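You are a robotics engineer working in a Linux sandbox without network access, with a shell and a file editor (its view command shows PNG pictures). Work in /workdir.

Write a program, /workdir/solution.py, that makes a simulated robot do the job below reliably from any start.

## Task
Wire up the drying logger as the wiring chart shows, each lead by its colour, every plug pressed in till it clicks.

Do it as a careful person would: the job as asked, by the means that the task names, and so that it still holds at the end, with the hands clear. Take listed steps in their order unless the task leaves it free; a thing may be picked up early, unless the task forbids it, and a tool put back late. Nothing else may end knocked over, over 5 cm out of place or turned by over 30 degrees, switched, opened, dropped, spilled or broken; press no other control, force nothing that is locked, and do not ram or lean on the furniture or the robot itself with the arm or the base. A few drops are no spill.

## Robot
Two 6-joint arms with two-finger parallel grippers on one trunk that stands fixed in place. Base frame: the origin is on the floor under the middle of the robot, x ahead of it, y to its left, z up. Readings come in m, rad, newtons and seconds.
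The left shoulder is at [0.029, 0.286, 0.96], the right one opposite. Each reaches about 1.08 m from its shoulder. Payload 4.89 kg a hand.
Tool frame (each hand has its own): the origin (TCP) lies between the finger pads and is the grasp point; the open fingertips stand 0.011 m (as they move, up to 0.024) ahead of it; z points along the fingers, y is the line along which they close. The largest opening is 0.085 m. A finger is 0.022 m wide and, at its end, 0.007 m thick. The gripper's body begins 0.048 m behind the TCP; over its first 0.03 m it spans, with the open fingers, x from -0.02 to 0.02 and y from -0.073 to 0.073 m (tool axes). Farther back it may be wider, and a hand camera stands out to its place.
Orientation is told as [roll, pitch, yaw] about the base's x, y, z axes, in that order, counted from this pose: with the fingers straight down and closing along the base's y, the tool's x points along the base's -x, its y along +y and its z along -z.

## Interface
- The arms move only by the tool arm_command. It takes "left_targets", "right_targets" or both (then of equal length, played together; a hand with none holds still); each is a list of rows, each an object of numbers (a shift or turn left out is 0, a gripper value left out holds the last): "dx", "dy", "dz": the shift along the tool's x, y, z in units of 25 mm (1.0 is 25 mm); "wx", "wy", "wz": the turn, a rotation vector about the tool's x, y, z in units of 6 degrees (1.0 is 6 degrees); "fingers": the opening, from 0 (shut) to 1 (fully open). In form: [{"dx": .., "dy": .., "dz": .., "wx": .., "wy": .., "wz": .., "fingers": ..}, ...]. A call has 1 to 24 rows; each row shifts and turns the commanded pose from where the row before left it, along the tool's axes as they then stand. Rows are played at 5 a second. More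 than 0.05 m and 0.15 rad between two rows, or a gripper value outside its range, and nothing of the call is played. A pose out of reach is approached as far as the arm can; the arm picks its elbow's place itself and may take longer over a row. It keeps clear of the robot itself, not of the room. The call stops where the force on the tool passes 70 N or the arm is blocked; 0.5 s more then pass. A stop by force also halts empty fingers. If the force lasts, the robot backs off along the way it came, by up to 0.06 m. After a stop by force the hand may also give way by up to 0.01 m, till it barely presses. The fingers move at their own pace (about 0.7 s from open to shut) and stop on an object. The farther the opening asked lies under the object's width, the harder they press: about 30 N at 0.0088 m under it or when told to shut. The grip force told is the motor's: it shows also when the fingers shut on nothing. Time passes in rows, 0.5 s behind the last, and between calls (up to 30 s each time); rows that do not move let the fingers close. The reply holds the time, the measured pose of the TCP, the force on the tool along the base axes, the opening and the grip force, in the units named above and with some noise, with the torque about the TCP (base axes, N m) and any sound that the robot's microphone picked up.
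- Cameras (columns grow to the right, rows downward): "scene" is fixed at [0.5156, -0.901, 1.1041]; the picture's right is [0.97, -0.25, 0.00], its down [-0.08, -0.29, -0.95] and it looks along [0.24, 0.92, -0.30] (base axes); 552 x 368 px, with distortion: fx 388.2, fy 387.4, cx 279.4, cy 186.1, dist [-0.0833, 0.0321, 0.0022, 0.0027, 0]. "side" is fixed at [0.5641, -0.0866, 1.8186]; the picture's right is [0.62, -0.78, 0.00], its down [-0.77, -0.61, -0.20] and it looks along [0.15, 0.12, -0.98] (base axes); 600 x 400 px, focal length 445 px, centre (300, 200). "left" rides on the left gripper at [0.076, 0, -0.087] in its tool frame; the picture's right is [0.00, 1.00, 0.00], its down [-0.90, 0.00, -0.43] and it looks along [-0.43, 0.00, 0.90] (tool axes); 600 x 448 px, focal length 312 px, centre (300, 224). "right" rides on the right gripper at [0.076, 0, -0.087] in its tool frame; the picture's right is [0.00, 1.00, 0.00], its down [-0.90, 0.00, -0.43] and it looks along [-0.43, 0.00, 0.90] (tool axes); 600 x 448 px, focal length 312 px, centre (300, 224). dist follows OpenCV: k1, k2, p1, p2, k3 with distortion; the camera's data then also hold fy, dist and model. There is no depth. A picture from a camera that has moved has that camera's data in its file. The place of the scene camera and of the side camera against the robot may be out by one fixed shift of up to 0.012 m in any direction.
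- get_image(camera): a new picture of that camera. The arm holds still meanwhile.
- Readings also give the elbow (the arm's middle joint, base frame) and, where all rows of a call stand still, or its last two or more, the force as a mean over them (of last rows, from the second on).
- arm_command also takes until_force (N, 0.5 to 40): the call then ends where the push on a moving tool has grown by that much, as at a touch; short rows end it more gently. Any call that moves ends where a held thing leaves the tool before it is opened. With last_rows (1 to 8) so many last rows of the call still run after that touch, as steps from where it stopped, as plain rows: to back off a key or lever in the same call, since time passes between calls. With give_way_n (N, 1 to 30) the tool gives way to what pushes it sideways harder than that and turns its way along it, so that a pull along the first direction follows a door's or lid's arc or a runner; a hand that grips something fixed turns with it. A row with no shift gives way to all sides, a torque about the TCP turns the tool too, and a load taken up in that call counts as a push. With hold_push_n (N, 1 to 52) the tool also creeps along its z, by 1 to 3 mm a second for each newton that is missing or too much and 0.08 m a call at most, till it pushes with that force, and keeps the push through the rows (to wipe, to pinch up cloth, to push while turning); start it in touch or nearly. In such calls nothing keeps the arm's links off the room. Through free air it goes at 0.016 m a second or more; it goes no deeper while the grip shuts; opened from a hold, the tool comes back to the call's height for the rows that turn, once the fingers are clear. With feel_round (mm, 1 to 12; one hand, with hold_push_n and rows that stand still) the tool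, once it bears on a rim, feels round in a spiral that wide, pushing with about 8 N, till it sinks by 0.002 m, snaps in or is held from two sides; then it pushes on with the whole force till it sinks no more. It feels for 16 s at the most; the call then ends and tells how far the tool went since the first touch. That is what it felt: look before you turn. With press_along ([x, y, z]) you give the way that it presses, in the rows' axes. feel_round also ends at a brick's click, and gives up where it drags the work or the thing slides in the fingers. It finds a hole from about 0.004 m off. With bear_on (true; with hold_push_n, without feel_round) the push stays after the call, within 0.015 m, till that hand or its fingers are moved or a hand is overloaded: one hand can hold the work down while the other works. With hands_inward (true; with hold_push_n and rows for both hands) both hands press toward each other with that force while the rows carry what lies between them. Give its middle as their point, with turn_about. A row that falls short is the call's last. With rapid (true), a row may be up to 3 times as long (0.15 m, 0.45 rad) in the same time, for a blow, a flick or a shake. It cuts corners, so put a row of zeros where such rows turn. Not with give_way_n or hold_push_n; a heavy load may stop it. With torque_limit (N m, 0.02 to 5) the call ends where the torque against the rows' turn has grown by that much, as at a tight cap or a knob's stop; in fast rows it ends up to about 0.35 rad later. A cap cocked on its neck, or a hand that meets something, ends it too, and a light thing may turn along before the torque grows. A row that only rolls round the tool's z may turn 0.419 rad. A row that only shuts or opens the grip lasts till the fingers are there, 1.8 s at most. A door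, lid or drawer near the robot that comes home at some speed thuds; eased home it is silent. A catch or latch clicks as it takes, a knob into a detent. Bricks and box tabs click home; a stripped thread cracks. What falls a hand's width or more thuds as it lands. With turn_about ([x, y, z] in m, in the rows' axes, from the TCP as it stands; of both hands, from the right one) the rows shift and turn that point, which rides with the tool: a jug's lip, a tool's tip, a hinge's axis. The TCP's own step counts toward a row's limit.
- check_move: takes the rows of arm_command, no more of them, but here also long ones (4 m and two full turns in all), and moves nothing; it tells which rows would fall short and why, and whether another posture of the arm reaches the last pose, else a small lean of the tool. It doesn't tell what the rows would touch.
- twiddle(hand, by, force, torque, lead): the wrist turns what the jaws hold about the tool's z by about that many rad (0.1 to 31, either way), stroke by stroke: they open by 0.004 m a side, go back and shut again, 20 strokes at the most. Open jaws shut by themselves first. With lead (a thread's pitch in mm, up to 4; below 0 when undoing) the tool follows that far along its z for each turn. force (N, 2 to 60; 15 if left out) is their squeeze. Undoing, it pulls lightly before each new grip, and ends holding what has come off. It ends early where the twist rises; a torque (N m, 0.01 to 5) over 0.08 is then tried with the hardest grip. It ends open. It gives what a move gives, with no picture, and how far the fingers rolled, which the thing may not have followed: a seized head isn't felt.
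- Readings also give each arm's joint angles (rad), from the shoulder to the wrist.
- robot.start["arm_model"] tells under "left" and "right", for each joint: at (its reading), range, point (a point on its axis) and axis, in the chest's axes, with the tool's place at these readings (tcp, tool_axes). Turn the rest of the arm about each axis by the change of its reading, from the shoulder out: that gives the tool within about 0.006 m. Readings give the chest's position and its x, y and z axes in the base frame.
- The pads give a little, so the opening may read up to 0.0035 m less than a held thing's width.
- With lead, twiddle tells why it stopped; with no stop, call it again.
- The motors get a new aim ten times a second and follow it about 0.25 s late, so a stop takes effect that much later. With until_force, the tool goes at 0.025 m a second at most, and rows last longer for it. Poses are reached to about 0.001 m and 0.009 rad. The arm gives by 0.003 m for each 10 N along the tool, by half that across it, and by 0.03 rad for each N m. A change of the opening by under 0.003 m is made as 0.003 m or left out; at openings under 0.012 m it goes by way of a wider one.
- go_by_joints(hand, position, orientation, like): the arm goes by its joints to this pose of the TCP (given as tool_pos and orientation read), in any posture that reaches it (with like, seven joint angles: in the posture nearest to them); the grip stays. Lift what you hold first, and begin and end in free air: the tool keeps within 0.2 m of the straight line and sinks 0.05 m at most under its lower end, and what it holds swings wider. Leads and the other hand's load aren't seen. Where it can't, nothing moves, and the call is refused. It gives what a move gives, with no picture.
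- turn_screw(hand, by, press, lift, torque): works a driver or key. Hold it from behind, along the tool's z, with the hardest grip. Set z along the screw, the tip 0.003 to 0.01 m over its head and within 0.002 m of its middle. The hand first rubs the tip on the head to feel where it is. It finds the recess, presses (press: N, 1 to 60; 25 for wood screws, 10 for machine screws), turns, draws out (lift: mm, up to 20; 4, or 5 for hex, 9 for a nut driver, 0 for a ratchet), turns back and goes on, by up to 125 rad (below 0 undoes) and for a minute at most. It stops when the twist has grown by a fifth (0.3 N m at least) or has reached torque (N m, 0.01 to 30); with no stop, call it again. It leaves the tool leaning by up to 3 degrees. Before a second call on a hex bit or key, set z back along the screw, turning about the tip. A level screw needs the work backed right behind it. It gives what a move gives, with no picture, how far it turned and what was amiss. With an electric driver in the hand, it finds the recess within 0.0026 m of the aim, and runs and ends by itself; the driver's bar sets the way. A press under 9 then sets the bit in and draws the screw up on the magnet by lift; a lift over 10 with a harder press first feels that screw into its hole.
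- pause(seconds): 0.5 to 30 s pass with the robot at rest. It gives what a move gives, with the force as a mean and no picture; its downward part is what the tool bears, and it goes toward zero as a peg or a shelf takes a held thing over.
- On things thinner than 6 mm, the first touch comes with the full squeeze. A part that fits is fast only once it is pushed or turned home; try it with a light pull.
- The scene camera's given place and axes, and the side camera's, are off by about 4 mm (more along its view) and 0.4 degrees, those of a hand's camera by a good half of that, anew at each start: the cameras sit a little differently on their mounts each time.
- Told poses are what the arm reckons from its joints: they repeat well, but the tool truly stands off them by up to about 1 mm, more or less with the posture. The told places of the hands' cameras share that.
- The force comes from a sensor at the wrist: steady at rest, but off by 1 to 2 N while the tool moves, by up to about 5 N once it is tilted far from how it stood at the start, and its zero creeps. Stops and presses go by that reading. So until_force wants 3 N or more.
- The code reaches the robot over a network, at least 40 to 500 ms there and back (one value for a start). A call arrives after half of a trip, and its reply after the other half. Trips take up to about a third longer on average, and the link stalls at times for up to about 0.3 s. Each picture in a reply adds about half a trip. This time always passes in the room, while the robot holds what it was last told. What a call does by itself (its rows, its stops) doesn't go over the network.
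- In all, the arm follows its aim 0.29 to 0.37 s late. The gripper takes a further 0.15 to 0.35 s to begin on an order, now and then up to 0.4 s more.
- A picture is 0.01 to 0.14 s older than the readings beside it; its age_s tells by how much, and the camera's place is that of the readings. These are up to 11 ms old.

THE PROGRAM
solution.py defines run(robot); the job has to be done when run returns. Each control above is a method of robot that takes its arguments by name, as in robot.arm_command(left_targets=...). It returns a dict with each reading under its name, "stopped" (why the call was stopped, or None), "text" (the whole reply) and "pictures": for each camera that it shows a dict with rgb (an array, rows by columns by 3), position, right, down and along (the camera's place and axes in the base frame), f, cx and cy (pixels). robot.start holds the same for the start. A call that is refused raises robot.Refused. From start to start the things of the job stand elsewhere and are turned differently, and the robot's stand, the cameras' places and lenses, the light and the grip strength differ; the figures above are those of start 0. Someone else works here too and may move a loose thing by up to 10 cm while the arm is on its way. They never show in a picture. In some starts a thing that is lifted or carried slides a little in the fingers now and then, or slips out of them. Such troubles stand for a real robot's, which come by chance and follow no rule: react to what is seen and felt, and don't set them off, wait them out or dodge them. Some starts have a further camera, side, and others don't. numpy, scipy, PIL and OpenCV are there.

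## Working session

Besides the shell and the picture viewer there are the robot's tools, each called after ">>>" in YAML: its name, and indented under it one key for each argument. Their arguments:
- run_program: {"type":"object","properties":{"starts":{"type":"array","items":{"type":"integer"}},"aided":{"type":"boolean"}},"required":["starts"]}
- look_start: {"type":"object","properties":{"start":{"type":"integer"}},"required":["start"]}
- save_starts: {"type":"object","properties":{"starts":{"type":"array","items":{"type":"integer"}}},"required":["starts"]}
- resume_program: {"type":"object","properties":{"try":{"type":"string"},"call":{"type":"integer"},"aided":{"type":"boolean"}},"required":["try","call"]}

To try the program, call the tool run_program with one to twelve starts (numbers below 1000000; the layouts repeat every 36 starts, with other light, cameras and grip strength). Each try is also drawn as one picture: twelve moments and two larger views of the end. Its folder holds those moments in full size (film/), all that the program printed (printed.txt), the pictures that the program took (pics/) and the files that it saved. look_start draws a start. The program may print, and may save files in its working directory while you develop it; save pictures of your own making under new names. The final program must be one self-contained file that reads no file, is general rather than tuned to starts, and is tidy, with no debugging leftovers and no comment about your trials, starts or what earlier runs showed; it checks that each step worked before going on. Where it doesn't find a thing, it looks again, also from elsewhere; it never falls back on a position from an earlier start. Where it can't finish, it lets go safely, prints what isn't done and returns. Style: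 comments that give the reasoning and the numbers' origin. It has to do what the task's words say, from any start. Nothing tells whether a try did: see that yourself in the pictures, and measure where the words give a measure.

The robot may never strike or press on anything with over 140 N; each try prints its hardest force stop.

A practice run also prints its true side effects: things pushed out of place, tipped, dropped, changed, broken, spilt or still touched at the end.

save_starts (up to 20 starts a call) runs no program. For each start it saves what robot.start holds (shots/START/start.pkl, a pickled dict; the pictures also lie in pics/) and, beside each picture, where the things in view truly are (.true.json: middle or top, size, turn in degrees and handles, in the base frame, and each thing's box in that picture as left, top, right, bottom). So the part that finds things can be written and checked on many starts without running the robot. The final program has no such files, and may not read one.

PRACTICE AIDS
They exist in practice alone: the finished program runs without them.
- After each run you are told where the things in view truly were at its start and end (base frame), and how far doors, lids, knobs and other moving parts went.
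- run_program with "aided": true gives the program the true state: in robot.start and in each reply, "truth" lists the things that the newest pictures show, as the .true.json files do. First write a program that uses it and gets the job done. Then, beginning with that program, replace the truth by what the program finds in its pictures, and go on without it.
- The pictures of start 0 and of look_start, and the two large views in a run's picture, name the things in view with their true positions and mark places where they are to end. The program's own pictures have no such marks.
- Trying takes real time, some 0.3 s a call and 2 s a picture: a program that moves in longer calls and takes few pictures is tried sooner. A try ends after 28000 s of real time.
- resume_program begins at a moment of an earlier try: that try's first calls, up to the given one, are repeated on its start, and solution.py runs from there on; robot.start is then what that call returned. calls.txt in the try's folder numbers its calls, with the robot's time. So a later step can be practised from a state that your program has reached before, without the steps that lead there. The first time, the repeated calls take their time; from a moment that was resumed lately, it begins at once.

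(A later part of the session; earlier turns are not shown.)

```bash
cd /workdir && sed -n 451,880p solution.py
```

```text
        seen &= self.before_board & ~view.behind_hand(self.points) & (distance < 0.6)
        if not seen.any():
            return
        # A median over 5 cm holds the bare table's colour and its glare, but no lead.
        rgb[~seen] = np.median(rgb[seen], axis=0)
        bare = cv2.medianBlur(rgb.astype(np.uint8), 51)
        here, ground, level = tints(rgb), tints(bare), bare.mean(axis=2) + 10
        level[:EDGE_ROW + 25] = level[EDGE_ROW + 25]  # over the floor the light is as on the table's edge
        seen &= region & (distance < self.seen_from)
        self.seen_from[seen] = distance[seen]
        for colour in COLOURS:
            self.maps[colour][seen] = (np.maximum(here[colour] - ground[colour], 0) / level)[seen]

    def sharpen(self, view, place):
        """Maps the surroundings of a place anew from a close view; its slanting margins would distort."""
        self.paint(view, np.linalg.norm(self.points[..., :2] - place, axis=-1) < 0.08)
        self.share_out()

    def share_out(self):
        """Gives each cell to the lead that shows most in it, measured against that lead's plugs."""
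        self.shares = {colour: self.maps[colour] / min([p.level for p in self.plugs.get(colour, [])], default=0.9)
                       for colour in COLOURS}
        most = np.max(list(self.shares.values()), axis=0).clip(min=0.4)
        self.masks = {colour: cv2.morphologyEx(np.uint8(share >= most), cv2.MORPH_OPEN, disc(3))  # drops scratches
                      for colour, share in self.shares.items()}

    def at(self, image, points, order=1):
        cells = np.moveaxis((points[..., :2] - self.corner[:2]) / CELL, -1, 0)
        return ndimage.map_coordinates(np.float32(image), cells, order=order)

    def find_plugs(self, colour):
        """Up to two plugs of a colour: blobs too thick for a cord, then judged by their shape."""
        thick = cv2.GaussianBlur(cv2.morphologyEx(self.maps[colour], cv2.MORPH_OPEN, disc(7)), (0, 0), 4)
        thick[:EDGE_ROW] = 0
        found = []
        for _ in range(8):
            cell = np.unravel_index(thick.argmax(), thick.shape)
            if thick[cell] < 0.1:
                break
            cv2.circle(thick, (int(cell[1]), int(cell[0])), 13, 0, -1)
            plug = Plug(colour, self.corner + np.r_[cell, 0] * CELL, 0)
            self.fit(plug, span(0.01, 0.002), deg(np.arange(0, 360, 10)))
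            self.fit(plug, span(0.003, 0.0005), deg(np.arange(-8, 9, 2)))
            found.append(plug)
        # A plug fills over a third of its pattern; a glint or a scratch is far fainter than a plug.
        kept = []
        for plug in sorted(found, key=lambda plug: -plug.score):
            same = any((np.abs(other.offset(plug.centre)) < [0.035, 0.009]).all() for other in kept)
            faint = plug.level < max([0.2] + [0.4 * other.level for other in kept])
            if plug.score > 0.35 * plug.level and not same and not faint:
                kept.append(plug)
        return kept[:2]

    def fit(self, plug, shifts, turns):
        """Moves a plug to where its body and boot are filled and their surroundings are not.

        Its level is then the strength of its colour, its score the contrast of its weakest part.
        """
        poses = np.array(list(itertools.product(shifts, shifts, turns))) + np.r_[plug.centre[:2], plug.azimuth]

        def mean(along, across):  # in mm from the body's middle
            spots = np.add.outer(along, 1j * np.array(across)).ravel() / 1000
            places = (poses[:, 0] + 1j * poses[:, 1])[:, None] + np.exp(1j * poses[:, 2:]) * spots
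            return self.at(self.maps[plug.colour], np.dstack([places.real, places.imag])).mean(axis=1)

        body = np.array([mean(np.linspace(2, 14, 5) * u, [3.5 * v, 5 * v]) for u in (-1, 1) for v in (-1, 1)])
        boot = mean([-18, -21, -24, -27], [-1, 1])
        cord = np.max([mean([-33, -37], [v]) for v in range(-6, 7, 3)], axis=0)  # tells a boot from a shiny pin
        flanks = np.array([mean(np.linspace(-12, 12, 5), [8 * v, 10 * v]) for v in (-1, 1)])
        ends = (mean([16, 18, 20], [-4.5, 4.5]) + mean([-17, -19, -22, -26], [-6, 6])) / 2
        best = (body.mean(axis=0) + 0.3 * boot + 0.15 * cord - 0.5 * flanks.mean(axis=0) - 0.5 * ends).argmax()
        plug.centre[:2], plug.azimuth = poses[best, :2], wrap(poses[best, 2])
        plug.level = body[:, best].mean()
        plug.score = min(body[:, best].min(), 1.5 * boot[best]) - (flanks[:, best].min() + ends[best]) / 2

    def refine(self, plug, view):
        """Centres a plug on its outline in one close view."""
        lengthwise = span(0.022, 0.0005), [-0.0052, -0.0046, 0.0046, 0.0052]  # beside pin and boot
        crosswise = span(0.009, 0.001), span(0.0095, 0.0005)
        for spots, angle in [(lengthwise, 0), (crosswise, np.pi / 2)] * 2:
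            points, way = plug.points(*spots), heading(plug.azimuth + angle)
            filled = np.clip((self.at(self.maps[plug.colour], points) / plug.level - 0.25) / 0.3, 1e-9, 1)
            plug.centre += way * np.average((points - plug.centre) @ way, weights=filled)
        # The outline's ends are those of the body's top, which a slanting view shifts.
        ray, way = plug.centre - view.frame()[0], heading(plug.azimuth)
        plug.centre += way * 0.003 * (ray @ way) / ray[2]

    def meetings(self, farther_than):
        """Where two loose leads touch that were seen only from afar, front first."""
        count = np.zeros(self.seen_from.shape, np.uint8)
        for colour in self.plugs:
            parts = ndimage.label(self.masks[colour])[0]
            large = np.bincount(parts.ravel())[parts] > 200  # square millimetres; not a pin or a speck
            count += cv2.dilate(self.masks[colour] & large, disc(7))
        return self.corner[:2] + np.argwhere((count > 1) & (self.seen_from > farther_than)) * CELL

    def uppermost(self, colour):
        """Where no other loose cord lies on a lead."""
        others = np.max([share for other, share in self.shares.items() if other != colour], axis=0)
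        on_top = np.uint8(self.shares[colour] - 0.4 * others > ON_TOP)  # blur lets a covered cord shine through
        for plug in self.plugs[colour]:  # glare may bleach a plug's top
            cv2.circle(on_top, self.cell(plug.centre)[::-1], 8, 1, -1)
        # A wired cord only hangs in the way, and a plug slides off a cord that is lifted.
        harmless = np.zeros_like(on_top)
        for other in set(COLOURS) - {colour}:
            if other not in self.plugs:
                harmless |= cv2.dilate(self.masks[other], disc(7))
            for plug in self.plugs.get(other, []):
                ends = [self.cell(plug.centre + along * heading(plug.azimuth))[::-1] for along in (-0.01, 0.02)]
                cv2.line(harmless, *ends, 1, 19)
        return on_top | harmless & cv2.dilate(on_top, disc(31))

    def cell(self, place):
        last = np.array(self.seen_from.shape) - 1
        return tuple(np.clip((place - self.corner)[:2] / CELL, 0, last).astype(int).tolist())

    def is_free(self, colour):
        """Whether no other lead lies on a lead between its plugs."""
        parts = ndimage.label(self.uppermost(colour), np.ones((3, 3)))[0]
        first, second = (parts[self.cell(plug.centre)] for plug in self.plugs[colour])
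        return first == second

    def leg(self, plug):
        """The places along a cord from its plug up to where it passes under another lead."""
        on_top = self.uppermost(plug.colour)
        reached = np.zeros_like(on_top)
        reached[self.cell(plug.centre)] = 1
        places = [plug.centre]
        while True:
            front = cv2.dilate(reached, np.ones((3, 3))) & on_top & ~reached
            if not front.any():
                return np.array(places)
            places.append(self.corner + np.r_[np.argwhere(front).mean(axis=0), 0] * CELL)
            reached |= front

    def shows(self, colour, place):
        """Whether a lead passes within 6 mm of a place."""
        return self.at(self.masks[colour], grid(place, span(0.006, CELL), span(0.006, CELL))).any()

    def centroid(self, colour):
        return self.corner + np.r_[ndimage.center_of_mass(self.masks[colour]), 0] * CELL

    def crowding(self, plug, along, across=(-0.02, 0.02)):
        """Square millimetres of cords and other plugs beside a stretch of a plug."""
        across = np.arange(*across, CELL) + CELL / 2
        points = plug.points(np.arange(*along, CELL), across)
        # Seen at a slant, the plug's own body may look up to 22 mm wide.
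        return sum(self.at(mask, points)[:, np.abs(across) > (0.011 if colour == plug.colour else 0.005)].sum()
                   for colour, mask in self.masks.items())

    def clutter(self, plug, reach):
        """Square millimetres of other leads round a plug."""
        points = plug.points(span(reach + 0.005, CELL), span(reach, CELL))
        return sum(self.at(mask, points).sum() for colour, mask in self.masks.items() if colour != plug.colour)


# ---------------------------------------------------------------- the job

# The wiring chart behind the logger: each lead's two sockets, by the hand that serves them.
CHART = {'green': {'left': 'BOOK', 'right': 'IN 1'}, 'blue': {'left': 'AIR', 'right': 'IN 4'},
         'white': {'left': 'IN 3', 'right': 'DRIP'}, 'yellow': {'left': 'OUT 1', 'right': 'FAN'},
         'red': {'left': 'OUT 2', 'right': 'ALARM'}}
ROW_MIDDLE = -0.022  # to the left of the logger's middle; the robot stands about in front of it
LEAN = deg(45)
PIN = np.array([np.sin(LEAN), 0., np.cos(LEAN)])  # the way a held plug points, in tool axes
# Points of the fingers in tool axes: they are 22 mm wide and, nearly shut, end 24 mm ahead of the TCP.
FINGERTIP = np.array([0., 0., 0.0235])
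CORNER = np.array([-0.011, 0., 0.0235])  # lowest while a plug is picked up
HEEL = np.array([0.011, 0., 0.024])  # lowest while it is plugged in
GRIP_BACK = 0.008  # the grip is on the body's rear half, so that the fingers stay above the socket
GRIPPED = (-0.014, -0.002)  # the stretch of a plug beside which the fingers come down
PICK_OPENING = 0.024  # 5 mm of play on either side of a plug
SLACK = 16  # degrees; within that play the closing pads turn a plug into line
PIN_LENGTH = 0.014
# Where a pin feels for its hole, in mm ahead and aside. The hole catches a pin that is 1.5 mm off;
# the pads fix a plug sideways, so most places lie fore and aft.
PROBES = [(0, 0), (-2, 0), (2, 0), (-4, 0), (4, 0), (0, 2), (0, -2), (-6, 0), (6, 0), (-8, 0), (8, 0)]
STIFFNESS = 1700  # N/m, of an arm that pushes down in the slanting posture
SAFE = 0.2  # height of travel over the table; the board's parts are 12 cm high at the most
STRIP = -0.08  # wired cords hang down to this far in front of the sockets
ROUNDS = 40  # five leads, and ample turns for tidying and second tries


class Job:
    def __init__(self, robot):
        self.robot, self.arms, self.board = robot, Arms(robot), Board()
        self.table = None
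        self.held = {}  # by hand: the tip of its plug in tool axes
        self.taken_at = {}  # by hand: the aim at which it gripped
        self.free_force = {}  # by hand: the force that it reads over a socket, touching nothing
        self.entered = set()  # the hands whose pin is in a hole
        self.plugged, self.clicked = set(), set()  # sockets
        self.tries, self.mishaps = dict.fromkeys(COLOURS, 0), dict.fromkeys(COLOURS, 0)
        self.singled = []  # hand and colour of the plugs that were tried on their own

    def open_sockets(self, colour):
        return {hand: name for hand, name in CHART[colour].items() if name not in self.plugged}

    @property
    def row_middle(self):
        return self.board.pose[1] + ROW_MIDDLE

    def middle(self, colour):
        """The y half way between a lead's sockets."""
        return np.mean([self.board.socket(name)[1] for name in CHART[colour].values()])

    # ---- moving

    def fits_room(self, posture):
        """Whether an arm reaches and stays off the table, the board's parts and the shelves at the sides."""
        x, y, z = (posture.centres[1:] - self.board.pose[:3]).T
        r = posture.radii[1:]
        # The furniture's bounds, counted from the sockets, are measured in pictures.
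        shelves = (x + r > -0.42) & (np.abs(y - ROW_MIDDLE) + r > 0.58)
        table = (x + r > -0.3) & (z - r < 0.002)
        parts = (x + r > 0.03) & (z - r < 0.12)
        return posture.reachable() and not (shelves | table | parts).any()

    def can(self, hand, *aims):
        """Whether a hand gets to some grips, and to the places over them."""
        return all(self.fits_room(Posture(hand, raised(aim, height))) for aim in aims for height in (0, 0.07))

    def move(self, *legs, **options):
        if not self.arms.go(*legs, **options):
            raise Trouble(f"a move was stopped: {self.arms.reading['stopped'] or 'out of reach'}")
        self.check_grips()

    def check_grips(self):
        for hand in self.held:
            if not self.holds_plug(hand):
                raise Trouble(f'the {hand} hand has lost its plug')

    def holds_plug(self, hand):
        return 0.0105 < self.arms.opening(hand) < 0.0145  # the body is 13 mm wide, the boot under 9

    def travel(self, goals, **options):
        """Goes up, across and down: both hands at once where they keep 2 cm apart, else in turn."""
        def legs(hands):
            up, across = ({h: raised(aims[h], max(self.board.table + SAFE - aims[h][2], 0)) for h in hands}
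                          for aims in (self.arms.aim, goals))
            return [up, across, {h: goals[h] for h in hands}]

        def gap(route):
            steps = self.arms.path(route)[1:]
            return min([0.02] + [Posture('left', s['left']).gap(Posture('right', s['right'])) for s in steps])

        route = legs(goals)
        if gap(route) < 0.02:
            in_turn = [[leg for hand in order for leg in legs([hand])] for order in itertools.permutations(goals)]
            route = max([route] + in_turn, key=gap)
            if gap(route) < 0:
                raise Trouble("the arms are in each other's way")
        self.move(*route, **options)

    def mirrored(self, ahead, aside, height, azimuth=0, lean=0, roll=0):
        """Aims for both hands, given for the left one from the row's middle; angles in degrees."""
        return {hand: np.r_[self.board.pose[:3] + [ahead, ROW_MIDDLE + aside * s, height],
                            deg([azimuth * s, lean, roll * s])] for hand, s in SIDE.items()}

    def parking(self):
        """High and to the side, where an arm leaves the whole table to the other."""
        return self.mirrored(-0.11, 0.42, 0.45, 10, 20, 120)

    def make_way(self, goal, hand):
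        """Takes one hand to a goal while the other goes out of its way."""
        self.travel({**self.parking(), hand: goal}, fingers=PICK_OPENING)

    # ---- looking

    def look(self, hand):
        picture = self.robot.get_image(camera=hand)['pictures'][hand]
        return View(hand, picture, self.board.mount[hand])

    def look_from(self, *legs):
        self.move(*legs, fingers=PICK_OPENING)
        return [self.look(hand) for hand in SIDE]

    def survey(self):
        """Finds the row of sockets from above, then measures it and the cameras from all working postures."""
        views = []
        # From 0.2 to 0.3 m over a table the two cameras cover a metre's width and still resolve a ring.
        for lookouts in ([(0.73, 0.22, 1.05), (0.83, 0.28, 0.93)], [(0.8, 0.14, 0.98), (0.8, 0.36, 0.98)],
                         [(0.7, 0.3, 0.98), (0.87, 0.18, 1.)]):
            for x, y, z in lookouts:
                views += self.look_from({hand: np.array([x, y * s, z, 0, 0, 0]) for hand, s in SIDE.items()})
            if self.board.locate(views) > 0.45:  # five of the eleven sockets
                break
        else:
            raise Trouble('the sockets were not found')
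        views += self.look_from(self.mirrored(-0.085, 0.13, 0.19, -20, 25))
        views += self.look_from(self.mirrored(-0.085, 0.16, 0.13, 0, 45))
        views += self.look_from(self.mirrored(-0.125, 0.2, 0.21, 0, 45), self.mirrored(-0.125, 0.2, 0.21, 5, 45, 180),
                                self.mirrored(-0.085, 0.14, 0.11, 0, 45, 180))
        for view in views:
            self.board.add(view, 0.009)
        if len({name for _, name, _ in self.board.sightings}) < 8:
            raise Trouble('too few sockets were seen')
        self.board.fit()

    def overview(self):
        """Maps the table, from further places till all loose plugs are seen; checks the plugged ones too."""
        views = []
        anew = [0, 0.02 * (0, 1, -1)[sum(self.mishaps.values()) % 3], 0]  # so that no misreading repeats itself
        # The first lookout shows the loops that hang over the table's edge, the second the plugs and sockets.
        for lookouts in ([(-0.245, 0.22), (-0.12, 0.22)], [(-0.11, 0.35)], [(-0.13, 0.13)], [(-0.19, 0.38)]):
            for ahead, aside in lookouts:
                aims = self.mirrored(ahead, aside, 0.29)
                self.travel({hand: moved(aim, anew) for hand, aim in aims.items()}, fingers=PICK_OPENING)
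                views += [self.look(hand) for hand in SIDE]
            empty = {name for name in self.plugged for view in views[-2:]
                     if find_ring(view, self.board.socket(name), 0.002) is not None}
            self.plugged -= empty
            self.clicked -= empty
            loose = [colour for colour in COLOURS if self.open_sockets(colour)]
            self.table = Table(views, self.board, loose)
            if all(len(self.table.plugs[colour]) >= len(self.open_sockets(colour)) for colour in loose):
                break
        # From afar a bright cord outshines a dark one that lies on it, so crossings get a closer look.
        for _ in range(6):
            places = [(x, y) for x, y in self.table.meetings(0.28) if x < self.board.pose[0] + STRIP]
            if not places:
                break
            x, y = places[0]
            hand = 'left' if y > self.row_middle else 'right'
            self.make_way(np.r_[min(x + 0.09, self.board.pose[0] - 0.1), y, self.board.table + 0.12, 0, 0, 0], hand)
            self.table.sharpen(self.look(hand), places[0])

    def sight(self, hand, plug, reach):
        """Finds a plug again from close by, since it may have been moved; gives it and the table there."""
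        view = self.look(hand)
        table = Table([view], self.board, [plug.colour])
        for seen in sorted(table.plugs[plug.colour], key=lambda p: np.linalg.norm(p.centre - plug.centre)):
            if np.linalg.norm(seen.centre - plug.centre) < reach:
                table.refine(seen, view)
                return seen, table
        raise Trouble(f'a {plug.colour} plug is not where it was')

    # ---- planning grips

    def slant_aim(self, hand, plug, off=0, lean=LEAN):
        """The grip for plugging in: from behind, the camera on top, the fingers' corner on the table."""
        corner = np.r_[plug.centre[:2], self.board.table] - GRIP_BACK * heading(plug.azimuth)
        return aim_at(corner, plug.azimuth + off, lean, np.pi * SIDE[hand], CORNER)

    def slant_grip(self, hand, plug, slack=SLACK):
        """That grip, turned off the plug's line as little as the arm's reach allows, or None."""
        for off in sorted(range(-slack, slack + 1, 2), key=abs):
            aim = self.slant_aim(hand, plug, deg(off))
            if self.can(hand, aim):
                return aim
        return None

    def top_aim(self, plug, half_turns):
        """A grip from straight above; after an odd count of half turns the camera is ahead of the plug."""
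        return aim_at(np.r_[plug.centre[:2], self.board.table], 0, 0, half_turns * np.pi - plug.azimuth, FINGERTIP)

    def top_grip(self, hand, plug, goal):
        """Aims that take a plug from above and put it down at a goal, turned the short way, or None."""
        goal = Plug(goal.colour, goal.centre, plug.azimuth + wrap(goal.azimuth - plug.azimuth))
        options = [(self.top_aim(plug, count), self.top_aim(goal, count)) for count in range(-2, 3)]
        options.sort(key=lambda aims: abs(aims[0][5]) + abs(aims[1][5]))
        return next((aims for aims in options if self.can(hand, *aims)), None)

    def mover(self, plug, goal):
        """The hand that can shift a plug to a goal, the nearer one first, or None."""
        hands = sorted(SIDE, key=lambda hand: -SIDE[hand] * (plug.centre[1] + goal.centre[1]))
        return next((hand for hand in hands if self.top_grip(hand, plug, goal)), None)

    def better_place(self, hand, plug, partner):
        """The nearest clear place where a hand takes a plug with ease, on its side of the partner."""
        options = []
        for ahead, aside, twist in itertools.product(np.arange(-0.2, STRIP - 0.01, 0.02), span(0.3, 0.02),
                                                     deg(span(60, 15))):
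            goal = Plug(plug.colour, [self.board.pose[0] + ahead, plug.centre[1] + aside, plug.centre[2]],
                        plug.azimuth + twist)
            # Once it is let go, the springy cord undoes two thirds of a twist; and a plug that is
            # moved sideways swings round the lead's bend as if on an arm of 0.3 m.
            landed = goal.turned(plug.offset(goal.centre)[1] / 0.3 - 0.65 * twist)
            way = goal.centre - partner
            # Room for a finger between the two plugs, and slack in the cord.
            if way[1] * SIDE[hand] > 0.045 and np.linalg.norm(way) < 0.24 and abs(landed.azimuth) < deg(50):
                effort = np.linalg.norm(goal.centre - plug.centre) / 0.1 + abs(twist) / deg(60)
                options.append((effort + self.table.clutter(landed, 0.027) / 20, goal, landed))
        for _, goal, landed in sorted(options, key=lambda option: option[0]):
            easy = all(self.slant_grip(hand, landed.turned(deg(off)), 0) is not None for off in (-4, 4))
            if easy and self.mover(plug, goal):
                return goal
        return None

    def free_places(self, colour, hands):
        """Clear places where some hands grip a lead's plugs with ease."""
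        # Two hands have room side by side before the row's middle. One alone stays before the lead's
        # sockets, as the other plug may be home.
        middle, apart = (self.middle(colour), 0) if len(hands) == 1 else (self.row_middle, 0.085)
        options = []
        for ahead, aside, azimuth in itertools.product((-0.13, -0.17), span(0.14, 0.02), deg(span(40, 10))):
            places = {hand: Plug(colour, [self.board.pose[0] + ahead, middle + aside + apart * SIDE[hand],
                                          self.board.table + AXIS_HEIGHT], azimuth) for hand in hands}
            if all(self.can(hand, self.slant_aim(hand, plug), self.top_aim(plug, SIDE[hand]))
                   for hand, plug in places.items()):
                clutter = sum(self.table.clutter(plug, 0.04) for plug in places.values())
                taken = any(np.linalg.norm(own.centre - plug.centre) < 0.05
                            for own in self.table.plugs[colour] for plug in places.values())
                options.append((clutter / 300 + 2 * taken + 10 * (abs(aside) - ahead) + abs(azimuth), places))
        if not options:
            raise Trouble(f'there is no place for the {colour} lead')
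        return min(options, key=lambda option: option[0])[1]

    # ---- picking up and putting down

    def close(self, hand, tip):
        self.arms.grip([hand], 0)
        if not self.holds_plug(hand):
            self.arms.grip([hand], PICK_OPENING)
            raise Trouble(f'the {hand} hand missed its plug')
        self.held[hand], self.taken_at[hand] = tip, self.arms.aim[hand]

    def let_go(self, hands, opening=PICK_OPENING):
        self.arms.grip(hands, opening)
        for hand in hands:
            self.held.pop(hand, None)
            self.entered.discard(hand)

    def set_down(self, aims, *legs, opening=PICK_OPENING):
        """Goes through legs, lowers the hands till they touch or reach their aims, and lets go."""
        self.move(*legs, {hand: raised(aim, 0.018) for hand, aim in aims.items()}, pace=0.02)
        for hand, aim in aims.items():
            self.arms.go({hand: raised(aim, 0.002)}, pace=0.003, until_force=5)
        self.let_go(list(aims), opening)
```

```bash
cd /workdir && sed -n 881,1318p solution.py
```

```text
    def take_from_above(self, hand, plug, aim):
        """Grips a plug from straight above, after a look from close by."""
        # The camera rides 76 mm along the tool's x; from here it sees the plug clear of the fingers.
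        self.make_way(moved(aim, 0.08 * UP - 0.035 * axes_of(aim)[:, 0]), hand)
        seen, table = self.sight(hand, plug, 0.02)
        twist = wrap(seen.azimuth - plug.azimuth)
        if abs(twist) > deg(40):
            raise Trouble(f'a {plug.colour} plug points another way than it seemed to')
        # The grip goes off centre where that keeps the fingers, 7 mm thick, off the plug's neighbours.
        aside = min(span(0.004, 0.002), key=lambda aside: 1000 * abs(aside) + sum(
            table.crowding(seen, (-0.011, 0.011), (aside + edge, aside + edge + 0.009)) for edge in (-0.02, 0.011)))
        shift = seen.centre + aside * heading(seen.azimuth + np.pi / 2) - plug.centre
        aim = aim + np.r_[shift[:2], 0, 0, 0, -twist]
        # Fingertips that stay 5 mm over the table pass over a neighbouring cord and leave it behind.
        height = 0.005 if table.crowding(seen, (-0.011, 0.011)) > 5 else 0.002
        self.move({hand: raised(aim, 0.018)}, pace=0.025)
        self.arms.go({hand: raised(aim, height)}, pace=0.002, until_force=6)
        self.close(hand, FINGERTIP)

    def shift(self, plug, goal):
        """Moves one plug to a goal, just high enough to pass over the others."""
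        hand = self.mover(plug, goal)
        take, put = self.top_grip(hand, plug, goal)
        self.take_from_above(hand, plug, take)
        self.set_down({hand: put}, {hand: raised(self.arms.aim[hand], 0.025)}, {hand: raised(put, 0.026)})

    def close_up(self, hand, plug):
        """The aim from which a hand looks at a plug: a feasible slant, drawn back and up."""
        aim = self.slant_grip(hand, plug, 90)
        if aim is None:
            raise Trouble(f'a {plug.colour} plug is out of reach')
        return moved(aim, 0.06 * UP - 0.07 * heading(aim[3]))

    def pick(self, hand, plug, table):
        """Comes down on a plug in the slanting grip and takes it."""
        aim = self.slant_grip(hand, plug)
        if aim is None or table.crowding(plug, GRIPPED) > 30:  # half of a cord that runs right beside it
            raise Trouble(f'a {plug.colour} plug lies badly')
        self.move({hand: raised(aim, 0.02)}, pace=0.025)
        self.arms.go({hand: raised(aim, 0.004)}, pace=0.004, until_force=6)
        self.seize(hand, plug, aim)

    def seize(self, hand, plug, aim):
        """Shuts the slanting fingers on a plug and lifts it off the table."""
        arms = self.arms
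        # The pads need all of the plug's small height, so the fingers feel for the table first.
        arms.nudge(hand, -0.009 * UP, pace=0.001, until_force=4)
        floor = np.clip(arms.point(hand, CORNER)[2], self.board.table - 0.0015, self.board.table + 0.0015)
        arms.go({hand: raised(aim, floor - self.board.table + 0.0006)})
        place, axes = arms.pose(hand)
        middle = np.r_[plug.centre[:2], floor + AXIS_HEIGHT] + GRIP_BACK * (heading(aim[3]) - heading(plug.azimuth))
        self.close(hand, axes.T @ (middle - place) * [1, 0, 1] + TIP * PIN)  # the pads centre it
        self.move({hand: raised(aim, 0.03)}, pace=0.012)

    def make_room(self, hand, plug, aims, apart):
        """Moves the hand that holds a plug so that the other has room for its aims; tells if it moved."""
        s, now = SIDE[hand], self.arms.aim[hand]
        postures = [Posture(OTHER[hand], raised(aim, height)) for aim in aims for height in (0, 0.06, 0.12, 0.18)]
        corner = now[:3] + axes_of(now) @ CORNER
        options = [] if apart else [(0, now)]
        for dx, dy, azimuth, roll in itertools.product((-0.04, 0, 0.04), np.arange(0, 0.25, 0.02), deg(span(45, 15)),
                                                       deg([180, 160, 140])):
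            place = np.r_[corner[:2] + [dx, dy * s], self.board.table + 0.035]
            # Within the cord's length and short of the board; turning the hand disturbs the lead least.
            if apart < np.linalg.norm(place - plug.centre) < 0.31 and place[0] < self.board.pose[0] - 0.07:
                cost = np.hypot(dx, dy) / 0.1 + 0.25 * abs(azimuth - now[3]) + 0.15 * (np.pi - roll) + 0.01
                options.append((cost, aim_at(place, azimuth, LEAN, roll * s, CORNER)))
        for cost, aim in sorted(options, key=lambda option: option[0]):
            posture = Posture(hand, aim)
            # A move drags the other plug a little, so it is made with room to spare.
            if self.fits_room(posture) and all(posture.gap(p) > (0.035 if cost else 0.012) for p in postures):
                if cost:
                    self.move({hand: aim}, pace=0.015)
                return cost > 0
        raise Trouble('the hands have no room side by side')

    def take_first(self, hand, plug):
        self.make_way(self.close_up(hand, plug), hand)
        self.pick(hand, *self.sight(hand, plug, 0.02))

    def take_second(self, hand, plug):
        """Takes a lead's other plug, looking at it again whenever the first hand has moved."""
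        first, table = OTHER[hand], None
        for _ in range(8):
            # Pulling the first plug aside turns the second one's pin outward, which suits its hand.
            turned_in = table and self.slant_grip(hand, plug, 8) is None and plug.azimuth * SIDE[hand] < 0
            apart = np.linalg.norm(self.arms.point(first, CORNER) - plug.centre) + 0.03 if turned_in else 0
            watch = self.close_up(hand, plug)
            disturbed = self.make_room(first, plug, [watch, self.slant_grip(hand, plug, 90)], apart)
            if table and not disturbed:
                self.pick(hand, plug, table)
                return
            (self.move if table else self.travel)({hand: watch})
            plug, table = self.sight(hand, plug, 0.08)
        raise Trouble('the hands have no room side by side')

    # ---- plugging in

    def lifted(self, hands):
        return {hand: np.r_[self.arms.aim[hand][:2], self.board.table + SAFE, self.arms.aim[hand][3:]]
                for hand in hands}

    def turning_aims(self, hands, colour):
        """Aims before and after the wrists' half turn: apart for the cameras, yet the cord slack."""
        near = 0.08 * (len(hands) == 1)  # one hand alone stays nearer to the lead's other end
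        aside = self.middle(colour) - self.row_middle
        return [{hand: moved(aims[hand], [0, aside - near * SIDE[hand], 0]) for hand in hands}
                for aims in (self.mirrored(-0.12, 0.12, SAFE, 0, 45, 140), self.mirrored(-0.1, 0.14, SAFE, -10, 45))]

    def over(self, hand, place):
        """The aim that holds the pin upright, its tip at a place; the wrists turn outward to keep apart."""
        return aim_at(place, deg(-10) * SIDE[hand], LEAN, 0, self.held[hand])

    def carry(self, colour):
        """Brings the held plugs over their sockets; gives the sockets' places as seen from there."""
        sockets = {hand: self.board.socket(name) for hand, name in CHART[colour].items()}
        self.move(self.lifted(self.held), *self.turning_aims(self.held, colour), pace=0.025)
        self.move({hand: self.over(hand, sockets[hand] + 0.08 * UP) for hand in self.held}, pace=0.025)
        for hand in self.held:
            ring = find_ring(self.look(hand), sockets[hand], 0.003)
            if ring is not None:  # a cord may hide it; then the survey's place holds
                sockets[hand] = ring
        self.move({hand: self.over(hand, sockets[hand] + 0.02 * UP) for hand in self.held}, pace=0.02)
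        return sockets

    def depth(self, hand, socket):
        return (socket - self.arms.point(hand, self.held[hand]))[2]

    def push(self, hand, socket, depth, force, pace=0.001):
        """Pushes a plug down, to a depth or a force at the most; gives the depth reached."""
        self.arms.nudge(hand, (self.depth(hand, socket) - depth) * UP, pace=pace, until_force=force)
        self.check_grips()
        return self.depth(hand, socket)

    def enter(self, hand, socket):
        """Feels a pin 6 mm deep into its hole."""
        frame = turn(UP, self.arms.aim[hand][3])
        # A touch beside the hole tells how far the plug really stands out of the fingers.
        self.move({hand: self.over(hand, socket + frame @ [0, 0.004, 0.014])}, pace=0.02)
        self.free_force[hand] = self.arms.force(hand)
        self.held[hand] = self.held[hand] - self.push(hand, socket, 0.012, 5, 0.0015) * PIN
        for ahead, aside in PROBES:
            clear = raised(self.arms.aim[hand], max(self.depth(hand, socket) + 0.003, 0))
            self.move({hand: clear}, {hand: self.over(hand, socket + frame @ [ahead, aside, 3] / 1000)}, pace=0.004)
            depth = self.push(hand, socket, 0.01, 5)
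            # A plug that leans jams in the hole's mouth, but it turns easily between the pads: after two
            # firmer pushes the hand goes one way, then the other, till the plug stands upright and sinks.
            for way in np.array([0] * 2 + [1] * 9 + [-1] * 16) * (-1 if ahead > 0 else 1):
                if not 0.0008 < depth < 0.006:
                    break
                if way:
                    self.arms.nudge(hand, 0.002 * way * frame[:, 0], until_force=10)
                depth = self.push(hand, socket, 0.011, 11)
            if depth >= 0.006:
                self.entered.add(hand)
                return
        raise Trouble('a plug did not find its hole')

    def bear_down(self, hand, clicks, travel):
        """Pushes down in steps till one step past the click, or by a travel; gives the greatest force.

        A step adds 10 N at the most, so five reach the 45 N that a tight plug may want. The click
        can come 2 mm short of the seat, hence the last step. A push from the side would wedge the
        pin in its hole, so each step gives way to half of it.
        """
        arms, forces = self.arms, []
        lowest = arms.pose(hand)[0][2] - travel
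        for step in range(5):
            last = arms.clicks > clicks and step > 0
            sideways = (arms.force(hand) - self.free_force[hand])[:2]
            arms.nudge(hand, np.r_[sideways / 2, -10] / STIFFNESS)
            forces.append(arms.force(hand)[2])
            if last or arms.pose(hand)[0][2] < lowest:
                break
        return max(forces)

    def release(self, hand):
        """Lets go after a push. All but 5 N come off first, or the sprung arm would drop onto the housing."""
        push = (self.arms.force(hand) - self.free_force[hand])[2]
        self.arms.nudge(hand, max(push - 5, 0) / STIFFNESS * UP, pace=0.005)
        self.let_go([hand])

    def press_shoulder(self, hand, socket, clicks):
        """Presses on the top of a plug's body, 28 mm over the socket, with the fingers round the boot."""
        arms = self.arms
        above = aim_at(socket + 0.04 * UP, *arms.aim[hand][3:], HEEL)
        self.move({hand: np.r_[arms.aim[hand][:2], above[2:]]}, {hand: above}, pace=0.005)
        arms.grip([hand], 0.0085)
        arms.nudge(hand, -0.016 * UP, until_force=5)
        self.bear_down(hand, clicks, 0.012)
        self.release(hand)

    def press_home(self, hand, socket, name):
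        """Presses an entered plug in till it clicks, and lets go of it."""
        arms, clicks = self.arms, self.arms.clicks
        force = self.bear_down(hand, clicks, PIN_LENGTH + 0.002 - self.depth(hand, socket))
        # In its hole a plug clicks, or bears all that the pads' friction holds: 20 N with a weak grip.
        if arms.clicks == clicks and force - self.free_force[hand][2] < 14:
            raise Trouble('a plug tipped over beside its hole')
        slid = self.depth(hand, socket) > PIN_LENGTH + 0.002
        self.release(hand)
        self.plugged.add(name)
        # Where the pads slid along the plug, it may not be home.
        for attempt in range(3):
            if arms.clicks == clicks or (slid and attempt == 0):
                self.press_shoulder(hand, socket, clicks)
        if arms.clicks > clicks:
            self.clicked.add(name)

    def back_off(self, hands):
        """Draws open fingers back along themselves, out from under the cords, then up."""
        back = {hand: moved(self.arms.aim[hand], -0.06 * self.arms.pose(hand)[1][:, 2]) for hand in hands}
        clear = {hand: moved(aim, [-0.08, 0, 0.1]) for hand, aim in back.items()}
        if not hands or self.arms.go(back, clear, pace=0.012, until_force=10):
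            return
        # A cord has caught on a hand. Given slack, it slides off fingers that point steeply down.
        for aims in (back, clear):
            for aim in aims.values():
                aim[4] = deg(10)
        self.move(back, clear, pace=0.012, until_force=15)

    def plug_in(self, colour):
        """Plugs in what the hands hold of a lead."""
        hands, sockets = list(self.held), self.carry(colour)
        # Both pins go in before either is pressed: till then the lead can still be laid down again.
        for hand in hands:
            self.enter(hand, sockets[hand])
        try:
            for hand in hands:
                self.press_home(hand, sockets[hand], CHART[colour][hand])
        finally:
            self.back_off([hand for hand in hands if hand not in self.held])

    def wire(self, plugs):
        """Wires a lead whose loose plugs lie well, given as {hand: plug} in the order of picking."""
        for take, (hand, plug) in zip((self.take_first, self.take_second), plugs.items()):
            take(hand, plug)
        self.plug_in(plug.colour)

    def wire_askew(self, hand, plug, aim, goal):
        """Wires one plug that points any way: taken from above, turned round to a goal and gripped anew."""
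        self.take_from_above(hand, plug, aim)
        put = self.top_aim(goal, SIDE[hand])
        # The fingers only loosen while they lean over, so the springy cord cannot turn the plug back.
        self.set_down({hand: put}, {hand: raised(self.arms.aim[hand], 0.06)}, {hand: raised(put, 0.06)}, opening=0.016)
        self.move(*[{hand: raised(self.slant_aim(hand, goal, 0, lean), 0.002)} for lean in deg([15, 30, 45])])
        for follows in (True, True, True, False):  # the cord does push or pull it lengthwise
            seen = found_between_fingers(self.look(hand), goal)
            if not follows or np.linalg.norm(seen.centre - goal.centre) < 0.0035:
                break
            goal = seen
            self.move({hand: raised(self.slant_aim(hand, goal), 0.002)}, pace=0.003, until_force=15)
        self.seize(hand, seen, self.slant_aim(hand, goal))
        self.plug_in(plug.colour)

    # ---- after a mishap

    def lay_down(self, colour, hands):
        """Puts a lead that some hands still hold back on the table, where it is easy to take again."""
        hand = hands[0]
        height, _, lean, roll = self.arms.aim[hand][2:]
        upturned = lean > 0 and abs(roll) < deg(90)
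        if len(hands) == 1:
            self.travel({OTHER[hand]: self.parking()[OTHER[hand]]})
            if lean == 0 or not upturned and height < self.board.table + 0.07:  # hardly lifted
                self.set_down({hand: self.taken_at[hand]})
                return
        ready, rolled = self.turning_aims(hands, colour)
        puts = {hand: self.slant_aim(hand, plug) for hand, plug in self.free_places(colour, hands).items()}
        # Coming in from behind lays the cord out behind the plugs and draws a lost plug off the board.
        self.set_down(puts, self.lifted(hands), *([rolled] if upturned else []), ready,
                      {hand: moved(put, [-0.1, 0, 0.15]) for hand, put in puts.items()})

    def recover(self, colour):
        """Frees the hands without dropping anything."""
        arms = self.arms
        hands = [hand for hand in self.held if arms.opening(hand) > 0.003]  # a cord counts too
        entered = {hand: raised(arms.aim[hand], 0.03) for hand in self.entered}
        self.held, self.entered = {}, set()
        try:
            if entered:
                self.move(entered, pace=0.004)
            if hands:
                self.lay_down(colour, hands)
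        except Trouble:
            for hand in hands:  # straight down, on whatever lies below
                arms.nudge(hand, (self.board.table - arms.point(hand, FINGERTIP)[2]) * UP, 0.005, until_force=5)
                self.let_go([hand])

    # ---- deciding

    def ends(self, colour):
        """A lead's loose plugs by hand; seen along its U, the left plug is the left hand's."""
        plugs, hands = self.table.plugs[colour], list(self.open_sockets(colour))
        if len(hands) == len(plugs) == 2:
            chord, bulge = plugs[1].centre - plugs[0].centre, self.table.centroid(colour) - plugs[0].centre
            to_the_left = chord[1] if abs(chord[1]) > 0.04 else np.cross(chord, bulge)[2]
            plugs = plugs[::-1] if to_the_left > 0 else plugs
        return dict(zip(hands, plugs))

    def faults(self, colour):
        """How badly each loose plug of a lead lies for its hand, in the order of picking; 0 is well."""
        ends, mishaps = self.ends(colour), self.mishaps[colour]
        middle = np.mean([plug.centre[1] for plug in ends.values()])
        order = sorted(ends, key=lambda hand: SIDE[hand] * middle)  # the hand that has to reach across first
        if abs(middle) < 0.08 and (self.slant_grip(order[0], ends[order[0]], 8) is None or mishaps % 3 == 2):
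            order.reverse()
        faults = {}
        for hand in order:
            plug = ends[hand]
            crowding = self.table.crowding(plug, GRIPPED)
            # As a rule only the first plug must be in reach as it lies; pulling on it turns the second.
            # The close view may differ by some degrees from this one.
            out_of_reach = self.slant_grip(hand, plug, SLACK - 4 if hand == order[0] or mishaps else 60) is None
            # Of two crowded plugs, the less crowded is the easier to move away.
            faults[hand] = ((crowding > 15) * (1 + 15 / (crowding + 1)) + out_of_reach
                            + max(abs(plug.azimuth) - deg(60), 0))
        return faults

    def crossings(self, colours):
        """Shifts that unhook two leads which lie over each other by turns, the shortest first.

        At a crossing, the upper lead's plug goes over the lower one's and down on its other side.
        """
        legs = {plug: self.table.leg(plug) for colour in colours for plug in self.table.plugs[colour]}
        over = {}  # how far along its leg one plug's cord crosses the end of its neighbour's leg
        for pair in itertools.permutations(colours, 2):
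            upper, lower = min(itertools.product(*(self.table.plugs[colour] for colour in pair)),
                               key=lambda plugs: np.linalg.norm(plugs[0].centre - plugs[1].centre))
            misses = np.linalg.norm(legs[upper] - legs[lower][-1], axis=1)
            if misses.min() < 0.009:
                over[upper, lower] = misses.argmin()
        shifts = []
        for upper, lower in sorted(over, key=lambda pair: over[pair] + len(legs[pair[1]])):
            if not any(self.table.shows(lower.colour, legs[plug][-1]) for plug in self.table.plugs[upper.colour]):
                continue  # the upper lead lies under a third one, and comes free with that
            side = -np.sign(lower.offset(upper.centre)[1])
            places = lower.points(span(0.05, 0.01), side * np.arange(0.024, 0.045, 0.003)).reshape(-1, 3)
            goals = [Plug(upper.colour, place, lower.azimuth) for place in places
                     if -0.22 < place[0] - self.board.pose[0] < -0.07]  # on the table, short of the board
            # The plug keeps its distance from the crossing, so that the rest of its cord stays.
            crossing = legs[lower][-1]
            goals.sort(key=lambda goal: self.table.clutter(goal, 0.022) / 1000
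                       + abs(np.linalg.norm(goal.centre - crossing) - np.linalg.norm(upper.centre - crossing)))
            if goals and self.tries[upper.colour] < 3 and self.mover(upper, goals[0]):
                shifts.append((upper, goals[0]))
        return shifts

    def tend(self, colour):
        """The action that wires a free lead or puts one of its plugs right, or None."""
        ends, faults = self.ends(colour), self.faults(colour)
        if not any(faults.values()):
            return partial(self.wire, {hand: ends[hand] for hand in faults})
        if len(ends) == 1:
            return self.single_out(*next(iter(ends.items())))
        for hand in sorted((hand for hand in faults if faults[hand]), key=faults.get, reverse=True):
            goal = self.tries[colour] < 6 and self.better_place(hand, ends[hand], ends[OTHER[hand]].centre)
            if goal:
                return partial(self.shift, ends[hand], goal)
        return None

    def single_out(self, hand, plug):
        """The action that wires one plug however it lies, or prepares for that, or None."""
        if len(self.table.plugs[plug.colour]) < len(self.open_sockets(plug.colour)):
            # Its partner is hidden; hauling the lead across the table draws that out.
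            way = np.sign(self.row_middle - plug.centre[1])
            goal = Plug(plug.colour, self.board.pose[:3] + [-0.17, ROW_MIDDLE + 0.25 * way, 0], deg(60) * way)
        else:
            goal = self.free_places(plug.colour, [hand])[hand]
            for aim in (self.top_aim(plug, count) for count in (-3, -1, 1, 3)):
                if self.can(hand, aim):
                    return partial(self.wire_askew, hand, plug, aim, goal)
        return partial(self.shift, plug, goal) if self.mover(plug, goal) else None

    def decide(self):
        """The next thing to do, as a colour and an action."""
        table = self.table
        whole = [colour for colour, plugs in table.plugs.items() if len(plugs) >= len(self.open_sockets(colour))]
        covered = [colour for colour in whole if len(self.open_sockets(colour)) == 2 and not table.is_free(colour)]

        def urgency(colour, tidying):
            """First what is half wired or lies where wired cords will hang, then what is ready."""
            ahead = max(plug.centre[0] for plug in table.plugs[colour]) - self.board.pose[0]
            half_wired = len(self.open_sockets(colour)) == 1
            return ahead + 4 * half_wired + 2 * (ahead > STRIP) - tidying - 0.4 * self.mishaps[colour]

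        options = [(urgency(colour, any(self.faults(colour).values())), colour, None)
                   for colour in whole if colour not in covered]
        options += [(urgency(plug.colour, 1.5), plug.colour, partial(self.shift, plug, goal))
                    for plug, goal in self.crossings(covered)[:1]]
        for _, colour, action in sorted(options, key=lambda option: option[0], reverse=True):
            action = action or self.tend(colour)
            if action:
                return colour, action
        # What is left is tangled or lies badly. It goes plug by plug, the least buried first.
        ends = [end for colour in table.plugs for end in self.ends(colour).items()]
        ends.sort(key=lambda end: table.crowding(end[1], (-0.012, 0.012)) + 80 * (end[1].colour in covered)
                  + 60 * self.singled.count((end[0], end[1].colour)))
        for hand, plug in ends:
            action = self.single_out(hand, plug)
            if action:
                self.singled.append((hand, plug.colour))
                return plug.colour, action
        raise Trouble('no loose plug was found that a hand can take')

    def do(self):
        """Looks afresh before every action, and once more when all is wired."""
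        self.survey()
        idle = 0
        for _ in range(ROUNDS):
            colour = None
            try:
                self.overview()
                if not self.table.plugs:
                    break
                colour, action = self.decide()
                self.tries[colour] += 1
                action()
            except Trouble as trouble:
                print(f'Trying again: {trouble}.')
                if colour:
                    self.mishaps[colour] += 1
                    self.recover(colour)
            idle = 0 if colour else idle + 1
            if idle == 3:
                break
        self.travel(self.parking())


def run(robot):
    job = Job(robot)
    try:
        job.do()
    except Trouble as trouble:
        print(f'Stopped: {trouble}.')
    missing = [f"the {colour} lead's plug in {name}" + (' did not click' if name in job.plugged else '')
               for colour, names in CHART.items() for name in names.values() if name not in job.clicked]
    print('Not done: ' + '; '.join(missing) + '.' if missing else 'All ten plugs clicked home.')
```

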